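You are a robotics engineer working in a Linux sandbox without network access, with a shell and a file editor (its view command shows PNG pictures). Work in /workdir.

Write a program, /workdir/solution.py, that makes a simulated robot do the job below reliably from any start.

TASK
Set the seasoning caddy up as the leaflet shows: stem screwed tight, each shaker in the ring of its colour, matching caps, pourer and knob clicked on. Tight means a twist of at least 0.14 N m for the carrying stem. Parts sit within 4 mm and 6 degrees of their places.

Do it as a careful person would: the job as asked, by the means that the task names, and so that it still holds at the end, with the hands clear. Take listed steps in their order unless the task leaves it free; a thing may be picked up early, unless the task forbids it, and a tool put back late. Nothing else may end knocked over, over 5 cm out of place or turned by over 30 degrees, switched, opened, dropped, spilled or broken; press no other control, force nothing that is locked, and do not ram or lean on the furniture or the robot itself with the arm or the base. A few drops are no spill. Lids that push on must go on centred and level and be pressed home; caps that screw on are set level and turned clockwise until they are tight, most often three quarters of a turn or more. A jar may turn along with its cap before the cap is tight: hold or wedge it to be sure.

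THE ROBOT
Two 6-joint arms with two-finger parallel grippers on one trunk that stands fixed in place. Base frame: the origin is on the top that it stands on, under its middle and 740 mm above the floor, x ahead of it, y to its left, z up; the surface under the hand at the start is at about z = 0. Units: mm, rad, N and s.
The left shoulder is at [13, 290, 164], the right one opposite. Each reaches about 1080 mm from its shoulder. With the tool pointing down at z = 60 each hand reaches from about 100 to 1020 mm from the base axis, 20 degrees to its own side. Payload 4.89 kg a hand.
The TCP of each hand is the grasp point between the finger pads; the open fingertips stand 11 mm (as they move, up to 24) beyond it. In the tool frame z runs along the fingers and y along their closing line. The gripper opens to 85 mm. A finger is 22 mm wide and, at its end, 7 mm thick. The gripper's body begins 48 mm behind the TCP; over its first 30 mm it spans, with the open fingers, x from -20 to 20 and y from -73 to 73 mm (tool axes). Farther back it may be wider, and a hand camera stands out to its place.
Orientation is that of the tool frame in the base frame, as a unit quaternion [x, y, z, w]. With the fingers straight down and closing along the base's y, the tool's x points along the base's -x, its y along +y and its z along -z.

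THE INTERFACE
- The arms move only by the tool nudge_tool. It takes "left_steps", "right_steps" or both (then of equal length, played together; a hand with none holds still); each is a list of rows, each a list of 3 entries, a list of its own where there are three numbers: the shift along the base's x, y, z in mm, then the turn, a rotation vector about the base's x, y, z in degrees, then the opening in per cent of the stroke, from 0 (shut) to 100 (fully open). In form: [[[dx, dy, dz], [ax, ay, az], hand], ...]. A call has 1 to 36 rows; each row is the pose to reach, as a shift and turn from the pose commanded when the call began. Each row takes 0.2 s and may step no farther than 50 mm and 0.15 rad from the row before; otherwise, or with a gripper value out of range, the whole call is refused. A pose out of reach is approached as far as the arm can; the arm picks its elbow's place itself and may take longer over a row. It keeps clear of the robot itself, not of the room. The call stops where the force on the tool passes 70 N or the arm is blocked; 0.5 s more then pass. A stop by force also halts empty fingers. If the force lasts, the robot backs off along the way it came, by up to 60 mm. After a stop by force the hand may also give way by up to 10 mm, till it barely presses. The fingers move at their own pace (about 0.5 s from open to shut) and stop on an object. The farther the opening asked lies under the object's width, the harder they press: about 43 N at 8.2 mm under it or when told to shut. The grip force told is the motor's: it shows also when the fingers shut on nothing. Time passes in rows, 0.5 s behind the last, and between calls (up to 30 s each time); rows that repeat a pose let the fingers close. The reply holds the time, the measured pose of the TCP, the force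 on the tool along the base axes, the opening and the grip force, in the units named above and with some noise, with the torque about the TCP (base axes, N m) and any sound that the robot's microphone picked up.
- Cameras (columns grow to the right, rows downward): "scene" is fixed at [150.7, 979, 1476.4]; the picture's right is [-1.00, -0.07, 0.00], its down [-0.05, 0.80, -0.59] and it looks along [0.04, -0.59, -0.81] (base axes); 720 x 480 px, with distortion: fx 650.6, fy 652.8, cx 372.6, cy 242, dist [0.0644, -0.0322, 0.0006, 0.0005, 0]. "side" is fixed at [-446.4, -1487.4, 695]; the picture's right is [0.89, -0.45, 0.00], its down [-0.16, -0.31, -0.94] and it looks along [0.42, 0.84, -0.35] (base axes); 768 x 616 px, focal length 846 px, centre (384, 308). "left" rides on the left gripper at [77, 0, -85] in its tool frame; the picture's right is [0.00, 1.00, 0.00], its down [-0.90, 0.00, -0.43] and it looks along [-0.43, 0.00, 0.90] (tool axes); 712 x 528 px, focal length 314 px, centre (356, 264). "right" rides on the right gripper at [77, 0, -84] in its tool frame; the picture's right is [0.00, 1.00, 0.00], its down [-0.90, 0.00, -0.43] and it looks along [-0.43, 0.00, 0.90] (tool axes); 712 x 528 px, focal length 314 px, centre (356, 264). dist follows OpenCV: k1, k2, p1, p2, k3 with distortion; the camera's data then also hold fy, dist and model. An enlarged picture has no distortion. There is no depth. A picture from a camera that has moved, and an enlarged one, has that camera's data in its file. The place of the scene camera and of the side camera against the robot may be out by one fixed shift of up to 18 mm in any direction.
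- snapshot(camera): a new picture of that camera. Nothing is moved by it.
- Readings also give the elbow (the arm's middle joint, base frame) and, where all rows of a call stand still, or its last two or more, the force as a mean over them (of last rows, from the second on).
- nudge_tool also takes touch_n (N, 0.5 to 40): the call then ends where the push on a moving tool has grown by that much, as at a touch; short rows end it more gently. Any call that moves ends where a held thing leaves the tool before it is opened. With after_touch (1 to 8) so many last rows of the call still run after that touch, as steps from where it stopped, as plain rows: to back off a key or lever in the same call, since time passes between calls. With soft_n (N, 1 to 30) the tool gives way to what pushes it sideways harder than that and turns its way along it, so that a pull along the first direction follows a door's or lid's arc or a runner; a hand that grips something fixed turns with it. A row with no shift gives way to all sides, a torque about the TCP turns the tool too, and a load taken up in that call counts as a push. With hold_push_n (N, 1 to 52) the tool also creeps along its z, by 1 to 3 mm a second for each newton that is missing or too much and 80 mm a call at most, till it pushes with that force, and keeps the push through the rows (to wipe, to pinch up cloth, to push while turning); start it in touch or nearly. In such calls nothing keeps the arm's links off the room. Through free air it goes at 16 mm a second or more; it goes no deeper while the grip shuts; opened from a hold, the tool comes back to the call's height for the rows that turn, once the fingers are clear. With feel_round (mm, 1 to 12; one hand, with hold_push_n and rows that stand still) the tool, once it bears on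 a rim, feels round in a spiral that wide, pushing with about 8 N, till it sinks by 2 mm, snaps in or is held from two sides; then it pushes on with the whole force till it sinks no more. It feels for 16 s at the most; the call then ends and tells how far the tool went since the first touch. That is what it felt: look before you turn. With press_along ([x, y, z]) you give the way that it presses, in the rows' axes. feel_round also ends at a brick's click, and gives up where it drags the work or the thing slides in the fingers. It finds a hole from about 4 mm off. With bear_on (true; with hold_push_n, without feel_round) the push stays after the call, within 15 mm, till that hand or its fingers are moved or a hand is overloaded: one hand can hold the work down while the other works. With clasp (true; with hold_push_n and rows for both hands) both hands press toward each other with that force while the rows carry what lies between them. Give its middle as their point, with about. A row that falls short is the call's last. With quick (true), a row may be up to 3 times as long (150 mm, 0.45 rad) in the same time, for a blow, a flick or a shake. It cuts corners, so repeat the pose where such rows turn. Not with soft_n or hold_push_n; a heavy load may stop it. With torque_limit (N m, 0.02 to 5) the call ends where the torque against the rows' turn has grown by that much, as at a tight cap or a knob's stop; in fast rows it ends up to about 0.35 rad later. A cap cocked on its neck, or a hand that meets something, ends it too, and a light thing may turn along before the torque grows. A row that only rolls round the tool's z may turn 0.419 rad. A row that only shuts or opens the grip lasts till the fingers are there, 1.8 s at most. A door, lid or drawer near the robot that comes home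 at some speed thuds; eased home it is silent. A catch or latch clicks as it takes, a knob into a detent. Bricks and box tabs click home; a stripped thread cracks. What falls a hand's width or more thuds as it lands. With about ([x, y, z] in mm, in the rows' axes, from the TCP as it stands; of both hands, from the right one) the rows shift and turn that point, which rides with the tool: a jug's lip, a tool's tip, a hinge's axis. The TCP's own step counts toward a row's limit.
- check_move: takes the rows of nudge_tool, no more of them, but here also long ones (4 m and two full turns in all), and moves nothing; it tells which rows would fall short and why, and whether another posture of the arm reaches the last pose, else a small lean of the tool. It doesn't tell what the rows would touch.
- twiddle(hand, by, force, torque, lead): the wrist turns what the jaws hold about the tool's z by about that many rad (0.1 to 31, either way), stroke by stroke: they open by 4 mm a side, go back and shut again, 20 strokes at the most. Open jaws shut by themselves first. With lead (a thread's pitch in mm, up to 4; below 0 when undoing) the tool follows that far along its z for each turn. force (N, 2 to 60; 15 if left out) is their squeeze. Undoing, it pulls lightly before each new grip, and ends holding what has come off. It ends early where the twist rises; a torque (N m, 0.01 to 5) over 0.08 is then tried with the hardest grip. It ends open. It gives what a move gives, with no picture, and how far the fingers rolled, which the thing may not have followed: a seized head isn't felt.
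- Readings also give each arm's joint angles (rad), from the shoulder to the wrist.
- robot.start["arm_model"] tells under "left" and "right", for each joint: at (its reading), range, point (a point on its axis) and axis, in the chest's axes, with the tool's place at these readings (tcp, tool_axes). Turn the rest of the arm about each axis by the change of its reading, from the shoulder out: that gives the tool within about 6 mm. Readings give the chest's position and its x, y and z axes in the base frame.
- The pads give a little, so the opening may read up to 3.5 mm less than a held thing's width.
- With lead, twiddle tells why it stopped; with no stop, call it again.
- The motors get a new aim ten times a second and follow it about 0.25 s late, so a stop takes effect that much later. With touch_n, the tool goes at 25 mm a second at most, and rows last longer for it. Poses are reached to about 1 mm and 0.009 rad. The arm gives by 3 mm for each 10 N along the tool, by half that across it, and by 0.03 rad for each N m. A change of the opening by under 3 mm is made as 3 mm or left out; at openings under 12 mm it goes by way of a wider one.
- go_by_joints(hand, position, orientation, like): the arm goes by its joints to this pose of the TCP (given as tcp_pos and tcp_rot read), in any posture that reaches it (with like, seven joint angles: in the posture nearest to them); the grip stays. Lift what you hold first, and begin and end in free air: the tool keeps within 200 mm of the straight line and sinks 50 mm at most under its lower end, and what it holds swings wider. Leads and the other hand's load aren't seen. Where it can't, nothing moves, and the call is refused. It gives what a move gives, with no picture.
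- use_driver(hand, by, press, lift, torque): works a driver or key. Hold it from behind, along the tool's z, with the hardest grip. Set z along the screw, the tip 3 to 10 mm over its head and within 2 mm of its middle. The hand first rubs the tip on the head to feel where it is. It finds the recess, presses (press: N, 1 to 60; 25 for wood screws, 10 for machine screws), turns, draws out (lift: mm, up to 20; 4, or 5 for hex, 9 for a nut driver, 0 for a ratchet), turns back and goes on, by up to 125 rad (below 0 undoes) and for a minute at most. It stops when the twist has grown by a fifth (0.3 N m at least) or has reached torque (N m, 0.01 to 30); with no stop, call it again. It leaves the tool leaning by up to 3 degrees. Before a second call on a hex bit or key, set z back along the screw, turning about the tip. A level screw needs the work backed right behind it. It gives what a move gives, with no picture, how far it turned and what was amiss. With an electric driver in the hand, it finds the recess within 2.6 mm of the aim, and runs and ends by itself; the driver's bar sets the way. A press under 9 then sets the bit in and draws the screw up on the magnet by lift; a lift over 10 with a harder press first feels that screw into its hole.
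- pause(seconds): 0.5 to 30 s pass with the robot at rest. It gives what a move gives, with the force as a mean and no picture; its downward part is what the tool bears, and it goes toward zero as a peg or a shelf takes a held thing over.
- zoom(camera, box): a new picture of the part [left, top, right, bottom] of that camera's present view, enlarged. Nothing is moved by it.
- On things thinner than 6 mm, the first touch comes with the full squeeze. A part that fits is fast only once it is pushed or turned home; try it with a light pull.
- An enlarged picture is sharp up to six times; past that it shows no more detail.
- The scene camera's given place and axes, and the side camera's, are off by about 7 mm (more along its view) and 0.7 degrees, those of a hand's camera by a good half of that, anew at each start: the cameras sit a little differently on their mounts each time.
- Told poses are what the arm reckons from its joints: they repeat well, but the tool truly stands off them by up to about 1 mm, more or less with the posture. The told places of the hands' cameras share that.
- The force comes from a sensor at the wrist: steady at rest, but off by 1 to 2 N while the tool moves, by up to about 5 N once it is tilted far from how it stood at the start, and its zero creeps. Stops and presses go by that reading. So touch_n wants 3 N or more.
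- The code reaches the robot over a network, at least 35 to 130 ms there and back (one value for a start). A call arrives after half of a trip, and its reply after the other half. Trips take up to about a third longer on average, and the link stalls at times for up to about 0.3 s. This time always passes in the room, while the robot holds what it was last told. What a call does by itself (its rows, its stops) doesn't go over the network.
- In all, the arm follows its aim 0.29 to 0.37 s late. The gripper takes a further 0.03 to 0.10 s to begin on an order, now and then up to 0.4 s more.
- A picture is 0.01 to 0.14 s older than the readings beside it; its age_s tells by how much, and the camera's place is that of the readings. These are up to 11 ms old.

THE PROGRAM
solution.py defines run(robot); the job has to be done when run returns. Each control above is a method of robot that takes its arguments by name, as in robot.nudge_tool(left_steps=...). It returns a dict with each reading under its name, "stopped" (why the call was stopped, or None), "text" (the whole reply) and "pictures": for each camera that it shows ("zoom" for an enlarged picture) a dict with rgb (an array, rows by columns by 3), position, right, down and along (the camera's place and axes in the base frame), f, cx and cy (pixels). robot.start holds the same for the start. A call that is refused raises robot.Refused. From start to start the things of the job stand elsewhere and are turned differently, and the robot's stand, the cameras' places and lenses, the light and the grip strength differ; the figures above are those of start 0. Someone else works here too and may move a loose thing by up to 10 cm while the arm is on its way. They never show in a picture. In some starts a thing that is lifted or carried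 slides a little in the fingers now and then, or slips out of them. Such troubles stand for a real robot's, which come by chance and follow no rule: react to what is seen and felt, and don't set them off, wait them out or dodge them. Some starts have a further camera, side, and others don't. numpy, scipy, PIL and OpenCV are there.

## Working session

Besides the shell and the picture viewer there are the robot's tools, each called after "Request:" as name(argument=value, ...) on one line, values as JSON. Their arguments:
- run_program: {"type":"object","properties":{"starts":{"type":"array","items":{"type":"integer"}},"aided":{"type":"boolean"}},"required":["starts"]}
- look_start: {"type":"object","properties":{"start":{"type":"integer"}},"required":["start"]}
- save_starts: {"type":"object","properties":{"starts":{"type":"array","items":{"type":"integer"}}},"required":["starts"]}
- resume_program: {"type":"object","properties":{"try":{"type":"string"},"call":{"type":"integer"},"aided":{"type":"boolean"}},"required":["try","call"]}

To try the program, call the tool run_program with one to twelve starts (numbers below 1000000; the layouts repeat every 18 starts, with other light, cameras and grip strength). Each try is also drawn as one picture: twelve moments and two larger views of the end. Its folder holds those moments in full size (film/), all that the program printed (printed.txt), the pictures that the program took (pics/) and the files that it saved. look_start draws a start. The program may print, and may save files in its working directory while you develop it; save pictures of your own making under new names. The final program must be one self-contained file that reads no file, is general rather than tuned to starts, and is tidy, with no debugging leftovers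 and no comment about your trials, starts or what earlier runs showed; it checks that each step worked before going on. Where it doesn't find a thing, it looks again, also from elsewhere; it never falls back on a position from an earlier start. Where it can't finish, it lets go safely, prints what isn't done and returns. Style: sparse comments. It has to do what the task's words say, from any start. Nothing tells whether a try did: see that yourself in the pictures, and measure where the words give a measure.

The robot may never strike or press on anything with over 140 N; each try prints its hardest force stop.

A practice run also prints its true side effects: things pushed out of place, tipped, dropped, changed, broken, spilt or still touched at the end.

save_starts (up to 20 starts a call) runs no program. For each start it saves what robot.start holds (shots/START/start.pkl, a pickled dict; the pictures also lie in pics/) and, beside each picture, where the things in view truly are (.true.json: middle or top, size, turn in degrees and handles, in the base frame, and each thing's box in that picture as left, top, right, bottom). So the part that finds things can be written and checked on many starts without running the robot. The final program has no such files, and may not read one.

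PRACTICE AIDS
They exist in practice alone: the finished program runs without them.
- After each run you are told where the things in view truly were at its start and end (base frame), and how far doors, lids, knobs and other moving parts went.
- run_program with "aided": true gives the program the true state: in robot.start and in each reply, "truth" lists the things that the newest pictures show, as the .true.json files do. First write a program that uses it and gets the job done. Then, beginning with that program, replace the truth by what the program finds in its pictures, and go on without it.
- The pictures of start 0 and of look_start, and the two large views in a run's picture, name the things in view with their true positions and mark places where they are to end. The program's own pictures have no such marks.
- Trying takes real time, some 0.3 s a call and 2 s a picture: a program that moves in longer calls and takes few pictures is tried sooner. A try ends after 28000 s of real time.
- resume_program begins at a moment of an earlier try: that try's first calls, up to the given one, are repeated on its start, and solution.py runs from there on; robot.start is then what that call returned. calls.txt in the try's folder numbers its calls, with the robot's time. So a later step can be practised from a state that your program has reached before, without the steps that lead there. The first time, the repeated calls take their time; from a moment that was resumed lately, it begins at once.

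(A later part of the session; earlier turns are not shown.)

```bash
cd /workdir && wc -l src/*.py && cat build.sh
```

```text
  101 src/a_head.py
  169 src/b_shapes.py
  165 src/c_view.py
  188 src/c_w_fit.py
  102 src/d_arm.py
  199 src/e_rig.py
   78 src/f_parts.py
  182 src/g_scene.py
  165 src/h_plan.py
  296 src/i_job.py
 1645 total
#!/bin/bash
# build.sh            -> final solution.py
# build.sh dev [code] -> with instrumentation, and extra code appended
cd /workdir
cat $(ls src/*.py | LC_ALL=C sort) > solution.py
if [ "$1" = dev ]; then cat tmp/devwrap.py >> solution.py; echo "$2" >> solution.py; fi
rm -f tmp/STOP
python3 -m py_compile solution.py && wc -l solution.py
```

```bash
cd /workdir && cat src/a_head.py src/b_shapes.py src/c_view.py
```

```text
"""Sets the seasoning caddy up in the leaflet's order: stem, knob, shakers, caps, cruet, pourer, scoop.

Parts are found by fitting their outlines to hand-camera pictures. A part that lies on its side
is passed to the other hand, which takes it by its top. Units: mm, rad, N.
"""
import itertools
from collections import namedtuple
from contextlib import suppress
from functools import cached_property, lru_cache
from operator import itemgetter

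import cv2
import numpy as np
from scipy.optimize import least_squares
from scipy.spatial import cKDTree
from scipy.spatial.distance import cdist
from scipy.spatial.transform import Rotation

HANDS = ("left", "right")
OTHER = {"left": "right", "right": "left"}
X, Y, Z = np.eye(3)
DOWN = np.diag([-1.0, 1.0, -1.0])
DEG = np.pi / 180
NO_BALLS = np.zeros((0, 4))
first = itemgetter(0)


class Trouble(Exception):
    """A step did not work and has to be tried again."""


class Pose(namedtuple("Pose", "p R")):
    def __matmul__(self, other):
        return Pose(self.R @ other.p + self.p, self.R @ other.R)

    def inv(self):
        return Pose(-self.R.T @ self.p, self.R.T)

    def apply(self, points):
        return np.asarray(points, float) @ self.R.T + self.p

    def shifted(self, by):
        return Pose(self.p + by, self.R)

    @property
    def axis(self):
        return self.R[:, 2]


def turn(vector):
    return cv2.Rodrigues(np.asarray(vector, float))[0]


def turn_vector(R):
    return Rotation.from_matrix(R).as_rotvec()


def at(point=(0, 0, 0), yaw=0.0):
    return Pose(np.array(point, float), turn(Z * yaw))


def unit(v):
    return v / np.maximum(np.linalg.norm(v, axis=-1, keepdims=True), 1e-9)


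def angle(a, b):
    return np.arccos(np.clip(a @ b, -1, 1))


def swing(a, b):
    """The shortest turn that takes direction a to direction b."""
    return turn(unit(np.cross(a, b)) * angle(a, b))


def row_of(a, b, step):
    a, b = np.array(a, float), np.array(b, float)
    return np.linspace(a, b, int(np.ceil(np.linalg.norm(b - a) / step)) + 1)


def grid(*spans, step):
    lines = [np.linspace(lo, hi, int(np.ceil((hi - lo) / step)) + 1) for lo, hi in spans]
    return np.stack(np.meshgrid(*lines, indexing="ij"), -1).reshape(-1, len(spans))


def between(a, b, share):
    return Pose(a.p + share * (b.p - a.p), turn(share * turn_vector(b.R @ a.R.T)) @ a.R)


def balls(points, radius):
    points = np.atleast_2d(np.array(points, float))
    return np.c_[points, np.full(len(points), radius)]


def moved(pose, some):
    return np.c_[pose.apply(some[:, :3]), some[:, 3]]


def gap(a, b):
    return (cdist(a[:, :3], b[:, :3]) - a[:, 3:] - b[:, 3]).min()


# ---------------------------------------------------------------- shapes

def circle(radius, z, centre=(0, 0), step=2.5):
    """Rows of point and tangent round a level circle."""
    a = np.linspace(0, 2 * np.pi, max(8, int(2 * np.pi * radius / step)), endpoint=False)
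    cos, sin = np.cos(a), np.sin(a)
    return np.c_[centre[0] + radius * cos, centre[1] + radius * sin, z + 0 * a, -sin, cos, 0 * a]


def stroke(a, b, step=2.5):
    """Rows of point and tangent along a straight edge."""
    points = row_of(a, b, step)
    return np.c_[(points[1:] + points[:-1]) / 2, np.tile(unit(points[-1] - points[0]), (len(points) - 1, 1))]


class Lathe:
    """A solid of revolution about an upright axis, given by corners (height, radius)."""

    def __init__(self, *corners, centre=(0, 0)):
        self.corners, self.centre = np.array(corners, float), np.array([*centre, 0.0])
        self.heights = self.corners[:, 0] + 1e-4 * np.arange(len(corners))
        self.edges = np.vstack([circle(r, z, centre) for z, r in corners])
        slopes = [(a, b) for a, b in zip(self.corners, self.corners[1:]) if b[0] - a[0] > 2.5]
        self.flanks = np.vstack([stroke([a[1], 0, a[0]], [b[1], 0, b[0]]) for a, b in slopes])

    def radius(self, z):
        return np.interp(z, self.heights, self.corners[:, 1], left=0, right=0)

    def contains(self, points):
        x, y, z = np.moveaxis(points - self.centre, -1, 0)
        return x * x + y * y < np.maximum(self.radius(z) - 0.15, 0) ** 2

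    def outline(self, eye):
        x, y, z = eye - self.centre
        r, _, height, dr, _, dz = self.flanks.T
        cos = np.tile((r + dr / dz * (z - height)) / max(np.hypot(x, y), 1e-6), 2)
        a = np.arctan2(y, x) + np.repeat([1, -1], len(r)) * np.arccos(np.clip(cos, -1, 1))
        r, _, height, dr, _, dz = np.tile(self.flanks, (2, 1)).T
        rims = np.c_[self.centre + np.c_[r * np.cos(a), r * np.sin(a), height], dr * np.cos(a), dr * np.sin(a), dz]
        return np.vstack([self.edges, rims[np.abs(cos) < 1]])

    def skin(self, step):
        """Rows of point and outward normal."""
        path = [(self.corners[0, 0], 0), *self.corners, (self.corners[-1, 0], 0)]
        rows = []
        for a, b in zip(path, path[1:]):
            for r, _, z, dr, _, dz in stroke([a[1], 0, a[0]], [b[1], 0, b[0]], step):
                ring = circle(r, z, self.centre, step)
                rows.append(np.c_[ring[:, :3], dz * ring[:, 4], -dz * ring[:, 3], np.full(len(ring), -dr)])
        return np.vstack(rows)

    def filling(self):
        low, high = self.corners[[0, -1], 0]
        rows = []
        for z in row_of([low + 4], [high - 4], 6)[:, 0]:
            r = self.radius(z)
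            size = min(r, z - low, high - z)
            middle = circle(r - size, z, self.centre, 1.5 * size)[:, :3] if r > size else self.centre + z * Z
            rows.append(balls(middle, size))
        return np.vstack(rows)


class Slab:
    """A box between two corners."""

    def __init__(self, low, high):
        self.low, self.high = np.array(low, float), np.array(high, float)
        corners = np.array(list(itertools.product(*zip(low, high))), float)
        step = max(2.5, np.max(self.high - self.low) / 50)
        self.edges = np.vstack([stroke(a, b, step) for a, b in itertools.combinations(corners, 2)
                                if np.count_nonzero(a - b) == 1])

    def contains(self, points):
        return np.all((points > self.low + 0.02) & (points < self.high - 0.02), -1)

    def outline(self, eye):
        return self.edges

    def skin(self, step):
        rows = []
        for axis, (side, sign) in itertools.product(range(3), ((self.low, -1), (self.high, 1))):
            spans = [(side[i], side[i]) if i == axis else (self.low[i], self.high[i]) for i in range(3)]
            points = grid(*spans, step=step)
            rows.append(np.c_[points, np.tile(sign * np.eye(3)[axis], (len(points), 1))])
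        return np.vstack(rows)

    def filling(self):
        size = max(np.min(self.high - self.low) / 2, np.max(self.high - self.low) / 40)
        inset = np.minimum(size, (self.high - self.low) / 2)
        return balls(grid(*zip(self.low + inset, self.high - inset), step=1.4 * size), size)


class Shape:
    """Solids, edges drawn on them, and `paint`: (colour, lowest z, highest z) or (colour, rows of skin)."""

    def __init__(self, *solids, marks=(), paint=()):
        self.solids = solids
        self.marks = np.vstack([np.zeros((0, 6)), *marks])
        self.skin = np.vstack([solid.skin(4.0) for solid in solids])
        low, high = self.skin[:, :3].min(0), self.skin[:, :3].max(0)
        self.middle, self.size, self.top = (low + high) / 2, np.max(high - low), high[2]
        self.round = len(solids) == 1 and isinstance(solids[0], Lathe)
        self.paint = []
        for colour, *where in paint:
            z = self.skin[:, 2]
            rows = where[0] if len(where) == 1 else self.skin[(z >= where[0]) & (z <= where[1])]
            self.paint.append((colour, rows[np.random.default_rng(0).permutation(len(rows))[:160]]))
        painted = np.vstack([rows[:, :3] for _, rows in self.paint])
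        self.anchor, self.spread = painted.mean(0), np.sqrt(painted.var(0).sum())
        self.grain = 1.5 if self.size < 200 else 4.0
        if self.round:
            self.anchor[:2] = 0

    @cached_property
    def balls(self):
        return np.vstack([solid.filling() for solid in self.solids])

    def in_sight(self, rows, eye):
        rays = rows[:, None, :3] + np.geomspace(1.0, 100, 12)[:, None] * unit(eye - rows[:, :3])[:, None]
        return rows[~np.any([solid.contains(rays).any(1) for solid in self.solids], 0)]

    def outline(self, eye):
        """Rows of point and tangent along the edges that show from `eye`."""
        return self.in_sight(np.vstack([self.marks] + [solid.outline(eye) for solid in self.solids]), eye)

    def patches(self, eye):
        """For each painted colour, the points that face `eye`."""
        return [(colour, rows[(unit(eye - rows[:, :3]) * rows[:, 3:]).sum(1) > 0.3, :3]) for colour, rows in self.paint]


def level(points):
    """Rows of skin that face up."""
    return np.c_[points[:, :3], np.tile(Z, (len(points), 1))]


DECK, FLOOR = 30.0, 12.0
RINGS = {"red": (-116, 40), "black": (-48, 40), "yellow": (-116, -28), "blue": (-48, -28)}
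STUD, CRUET_WELL, CUP_WELL, FOOT_WELL = (12, 20), (98, 30), (40, -42), (118, -42)

BLOCK = Shape(Slab((-150, -75, 0), (150, 75, DECK)), Lathe((32, 3), (43, 3), (44, 2), centre=STUD),
              marks=[circle(28.9, DECK, ring, 4) for ring in RINGS.values()]
              + [circle(26.05, DECK, CRUET_WELL, 4), circle(17.15, DECK, CUP_WELL, 4),
                 circle(7.13, DECK, FOOT_WELL), circle(9, 32, STUD)],
              paint=[(colour, level(circle(26.5, DECK, ring))) for colour, ring in RINGS.items()])
STEM = Shape(Lathe((0, 8), (87, 8), (87, 12.3), (111.5, 12.3), (112, 5), (122.5, 5), (124, 3.5)),
             paint=[("metal", 0, 124)])
KNOB = Shape(Lathe((0, 12), (12, 12), (19, 19), (28, 19), (34, 12)), paint=[("brown", 0, 34)])
CRUET = Shape(Lathe((0, 23), (2, 25), (72, 25), (82, 21.5), (91, 12), (110, 12)), marks=[circle(8.3, 110)],
              paint=[("green", 0, 110)])
POURER = Shape(Lathe((0, 4.4), (4, 6.3), (16, 6.3), (16, 10.5), (27.5, 10.5), (28, 4.6), (54, 2)),
               paint=[("black", 1, 15), ("metal", 17, 54)])
SCOOP = Shape(Lathe((0.5, 15.5), (1.5, 16), (31.5, 16)), Slab((15, -5.9, 22.3), (85.8, 5.9, 31.5)),
              Lathe((0.5, 5.5), (22, 5.5), centre=(78, 0)), marks=[circle(13, 32)], paint=[("metal", 0, 32)])
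LEAFLET = Shape(Slab((-210, 0, 0), (210, 297, 2)), paint=[("white", 1.5, 2)])
BOARD = Shape(Slab((-120, -120, 0), (120, 120, 8)), paint=[("white", 7.5, 8)])
PEG_BOARD = Shape(Slab((-125, -120, 0), (125, 120, 8)), Lathe((8, 2.5), (18, 2.5), centre=(-80, 70)),
                  Lathe((8, 4.5), (18, 4.5), centre=(0, 70)), Lathe((8, 10), (26, 10), centre=(80, 70)),
                  marks=[circle(6.5, 26, (80, 70))], paint=[("white", 7.5, 8)])


def cap_shape(colour):
    return Shape(Lathe((0, 22), (14.5, 22), (16, 20.5)), paint=[(colour, 0, 16)])


def shaker_shape(colour):
    return Shape(Lathe((0, 20), (2, 22), (58, 22), (62, 18), (72, 18), (74, 16)),
                 marks=[circle(22, 28.4), circle(22, 50.4)], paint=[(colour, 30, 49), ("white", 63, 74)])


# ---------------------------------------------------------------- pictures

HUES = {"red": (2, 13), "brown": (24, 10), "yellow": (52, 14), "green": (70, 13), "blue": (222, 16)}
COLOURS = [*HUES, "black", "white", "metal"]
BINS = 8


def ramp(value, zero, one):
    return np.clip((value - zero) / (one - zero), 0, 1)


def colour_shares(rgb, table):
    """How far each pixel is of each of COLOURS; `table` is the table's brightness."""
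    hue, saturation, value = cv2.split(cv2.cvtColor(rgb, cv2.COLOR_RGB2HSV))
    vivid = ramp(saturation, 0.15, 0.33) * ramp(value / table, 0.15, 0.35)
    shares = [vivid * np.exp(-(((hue - middle + 180) % 360 - 180) / width) ** 4) for middle, width in HUES.values()]
    plain = 1 - ramp(saturation * value / np.maximum(value, table), 0.15, 0.3)
    return shares + [plain * ramp(value / table, 1.15, 0.55), plain * ramp(value / table, 0.9, 1.4), plain]


def edge_shares(rgb):
    """How clearly an edge of each of BINS directions passes near each pixel."""
    dx, dy = (cv2.Sobel(rgb, cv2.CV_32F, *order, scale=1 / 8) for order in ((1, 0), (0, 1)))
    xx, yy, xy = ((a * b).sum(2) for a, b in ((dx, dx), (dy, dy), (dx, dy)))
    near = cv2.getStructuringElement(cv2.MORPH_ELLIPSE, (5, 5))
    shares = []
    for a in np.arange(BINS) * 2 * np.pi / BINS:
        aligned = np.maximum((yy - xx) * float(np.cos(a)) - 2 * xy * float(np.sin(a)), 0) / (xx + yy + 16)
        shares.append(cv2.GaussianBlur(cv2.dilate(aligned ** 2, near), (0, 0), 1.5))
    return np.maximum(shares - 0.6 * np.roll(shares, BINS // 2, 0), 0)


def camera_pose(picture):
    axes = np.array([picture["right"], picture["down"], picture["along"]], float).T
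    return Pose(np.array(picture["position"], float), Rotation.from_matrix(axes).as_matrix())


def screened(eye, points, screens):
    """Which points are hidden from `eye` by some balls."""
    rays, centres = (points - eye).astype(np.float32), (screens[:, :3] - eye).astype(np.float32)
    far = np.linalg.norm(rays, axis=1, keepdims=True)
    along = rays / far @ centres.T
    inside = along ** 2 - (centres ** 2).sum(1) + screens[:, 3].astype(np.float32) ** 2
    return ((inside > 0) & (along > 0) & (along < far)).any(1)


class Lens:
    """A hand camera: its mount, the error of that mount and its colour cast."""

    def __init__(self, picture, tool):
        self.mount = tool.inv() @ camera_pose(picture)
        self.f, self.centre = picture["f"], np.array([picture["cx"], picture["cy"]])
        self.size = np.array(picture["rgb"].shape[1::-1], float)
        self.error = at()
        self.gain = np.ones(3, np.float32)

    def box(self, tool, point, size):
        local = (tool @ self.mount @ self.error).inv().apply(point)
        depth = max(local[2], 1)
        half = np.clip(size * self.f / depth / self.size[1], 1 / 6, 0.95) * self.size / 2
        middle = np.clip(self.centre + self.f * local[:2] / depth, half, self.size - half)
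        return np.r_[middle - half, middle + half]


class View:
    """One picture; `blind` are the robot's balls and `depth` is the distance to what it looks at."""

    def __init__(self, picture, lens, blind, depth):
        self.told, self.lens, self.f = camera_pose(picture), lens, picture["f"]
        self.centre = np.array([picture["cx"], picture["cy"]]) - 0.5
        self.image = cv2.GaussianBlur(np.asarray(picture["rgb"], np.uint8), (0, 0), 0.8)
        self.size = np.array(self.image.shape[1::-1])
        self.depth, self.blind, self.cache = depth, self.within(blind), {}
        self.open = np.ones(self.size[::-1] // 6, np.uint8)
        self.hide(blind)

    @property
    def pose(self):
        return self.told @ self.lens.error

    def rays(self, pixels):
        return np.c_[(pixels - self.centre) / self.f, np.ones(len(pixels))] @ self.pose.R.T

    def pixels(self, points):
        local = self.pose.inv().apply(points)
        return self.centre + self.f * local[..., :2] / np.maximum(local[..., 2:], 1e-3)

    def within(self, some):
        corners = self.rays(np.array([[0, 0], [1, 0], [1, 1], [0, 1]]) * self.size)
        inward = unit(np.cross(corners, np.roll(corners, -1, 0)))
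        return some[((some[:, :3] - self.pose.p) @ inward.T).min(1) > -some[:, 3] - 10]

    def hide(self, some):
        """Leaves what lies behind these balls out of all later searches."""
        rows, columns = np.nonzero(self.open)
        pixels = (np.c_[columns, rows] + 0.5) * self.size / self.open.shape[::-1]
        for batch in np.array_split(self.within(some), len(some) // 200 + 1):
            gone = screened(self.pose.p, self.pose.p + 1e4 * self.rays(pixels), batch)
            self.open[rows[gone], columns[gone]] = 0
        for maps in self.cache.values():
            maps *= self.mask(maps.shape[:0:-1])

    def mask(self, size):
        return np.pad(cv2.resize(self.open, size, interpolation=cv2.INTER_NEAREST_EXACT)[1:-1, 1:-1], 1)

    def maps(self, grain):
        """Edge and colour shares as 1 to 255 in cells `grain` mm wide; 0 where nothing can be seen."""
        if grain not in self.cache:
            size = np.round(self.size / max(2.0, grain * self.f / self.depth)).astype(int)
            fine = cv2.resize(self.image, 2 * size, interpolation=cv2.INTER_AREA) * self.lens.gain
            coarse, mask = cv2.resize(fine, size, interpolation=cv2.INTER_AREA), self.mask(size)
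            table = np.percentile(coarse.max(2)[mask >= mask.max()], 30) + 1
            shares = [cv2.resize(share, size, interpolation=cv2.INTER_AREA) for share in edge_shares(fine)]
            shares += [cv2.blur(share, (3, 3)) for share in colour_shares(coarse, table)]
            self.cache[grain] = (1 + 254 * np.clip(shares, 0, 1)).astype(np.uint8) * mask
        return self.cache[grain]

    def lookup(self, grain, channels, points, shifts):
        """The maps' values at each point under each shift."""
        maps = self.maps(grain)
        scale = maps.shape[:0:-1] / self.size
        K = np.c_[np.diag(self.f * scale), (self.centre + 0.5) * scale]
        K = np.vstack([K, Z]) @ self.pose.R.T
        u, v, w = (K @ shifts.T).astype(np.float32)[..., None] + (K @ (points - self.pose.p).T).astype(np.float32)[:, None]
        w = np.maximum(w, 1e-3)
        u, v = (np.clip(c / w, 0, n - 1).astype(np.int32) for c, n in ((u, maps.shape[2]), (v, maps.shape[1])))
        return maps.take((np.int32(channels) * maps.shape[1] + v) * maps.shape[2] + u)

    def frames(self, points, margin=4):
        pixels = self.pixels(points)
        return np.all((pixels > margin) & (pixels < self.size - 1 - margin), -1)

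    def sees(self, points, screens=NO_BALLS):
        seen = self.frames(points)
        seen[seen] = ~screened(self.pose.p, points[seen], np.vstack([self.blind, self.within(screens)]))
        return seen

    def sample(self, pixels):
        pixels = np.asarray(pixels, np.float32)
        return cv2.remap(self.image, pixels[..., 0], pixels[..., 1], cv2.INTER_LINEAR,
                         borderMode=cv2.BORDER_REPLICATE).astype(np.float32)

    def edges(self, points, tangents, reach):
        """Finds an edge within `reach` mm of each point. Gives the direction and distance to it,
        the mm that a pixel spans there, how clear an edge it is (0 to 1) and its heading in the picture."""
        normals = unit(np.cross(points - self.pose.p, tangents))
        pixels, ahead, beside = self.pixels(points + 0.1 * np.array([0 * points, tangents, normals]))
        along = unit(ahead - pixels)
        across = along[:, ::-1] * [1, -1]
        span = 0.1 / ((beside - pixels) * across).sum(1)
        reach = max(reach / np.median(np.abs(span)), 1.5)
        steps = np.arange(-int(reach) - 3, int(reach) + 4)
        lines = pixels[:, None] + steps[:, None] * across[:, None]
        before, middle, after = (self.sample(lines + k * along[:, None]) for k in (-1.5, 0, 1.5))
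        strip = (before + middle + after) / 3
        slope = np.linalg.norm(strip[:, 2:] - strip[:, :-2], axis=2) / 2
        skew = np.linalg.norm(after - before, axis=2)[:, 2:-2] / 3
        a, b, c = slope[:, :-2], slope[:, 1:-1], slope[:, 2:]
        clear = ((b >= a) & (b > c)) * b ** 2 / (b ** 2 + 4 * skew ** 2 + 9)
        offsets = steps[2:-2] + 0.5 * (a - c) / np.minimum(a - 2 * b + c, -1e-3)
        best = (clear * b ** 0.25 * np.exp(-(steps[2:-2] / reach) ** 2)).argmax(1)
        pick = np.arange(len(points)), best
        return normals, offsets[pick] * span, np.abs(span), clear[pick], np.arctan2(along[:, 1], along[:, 0])
```

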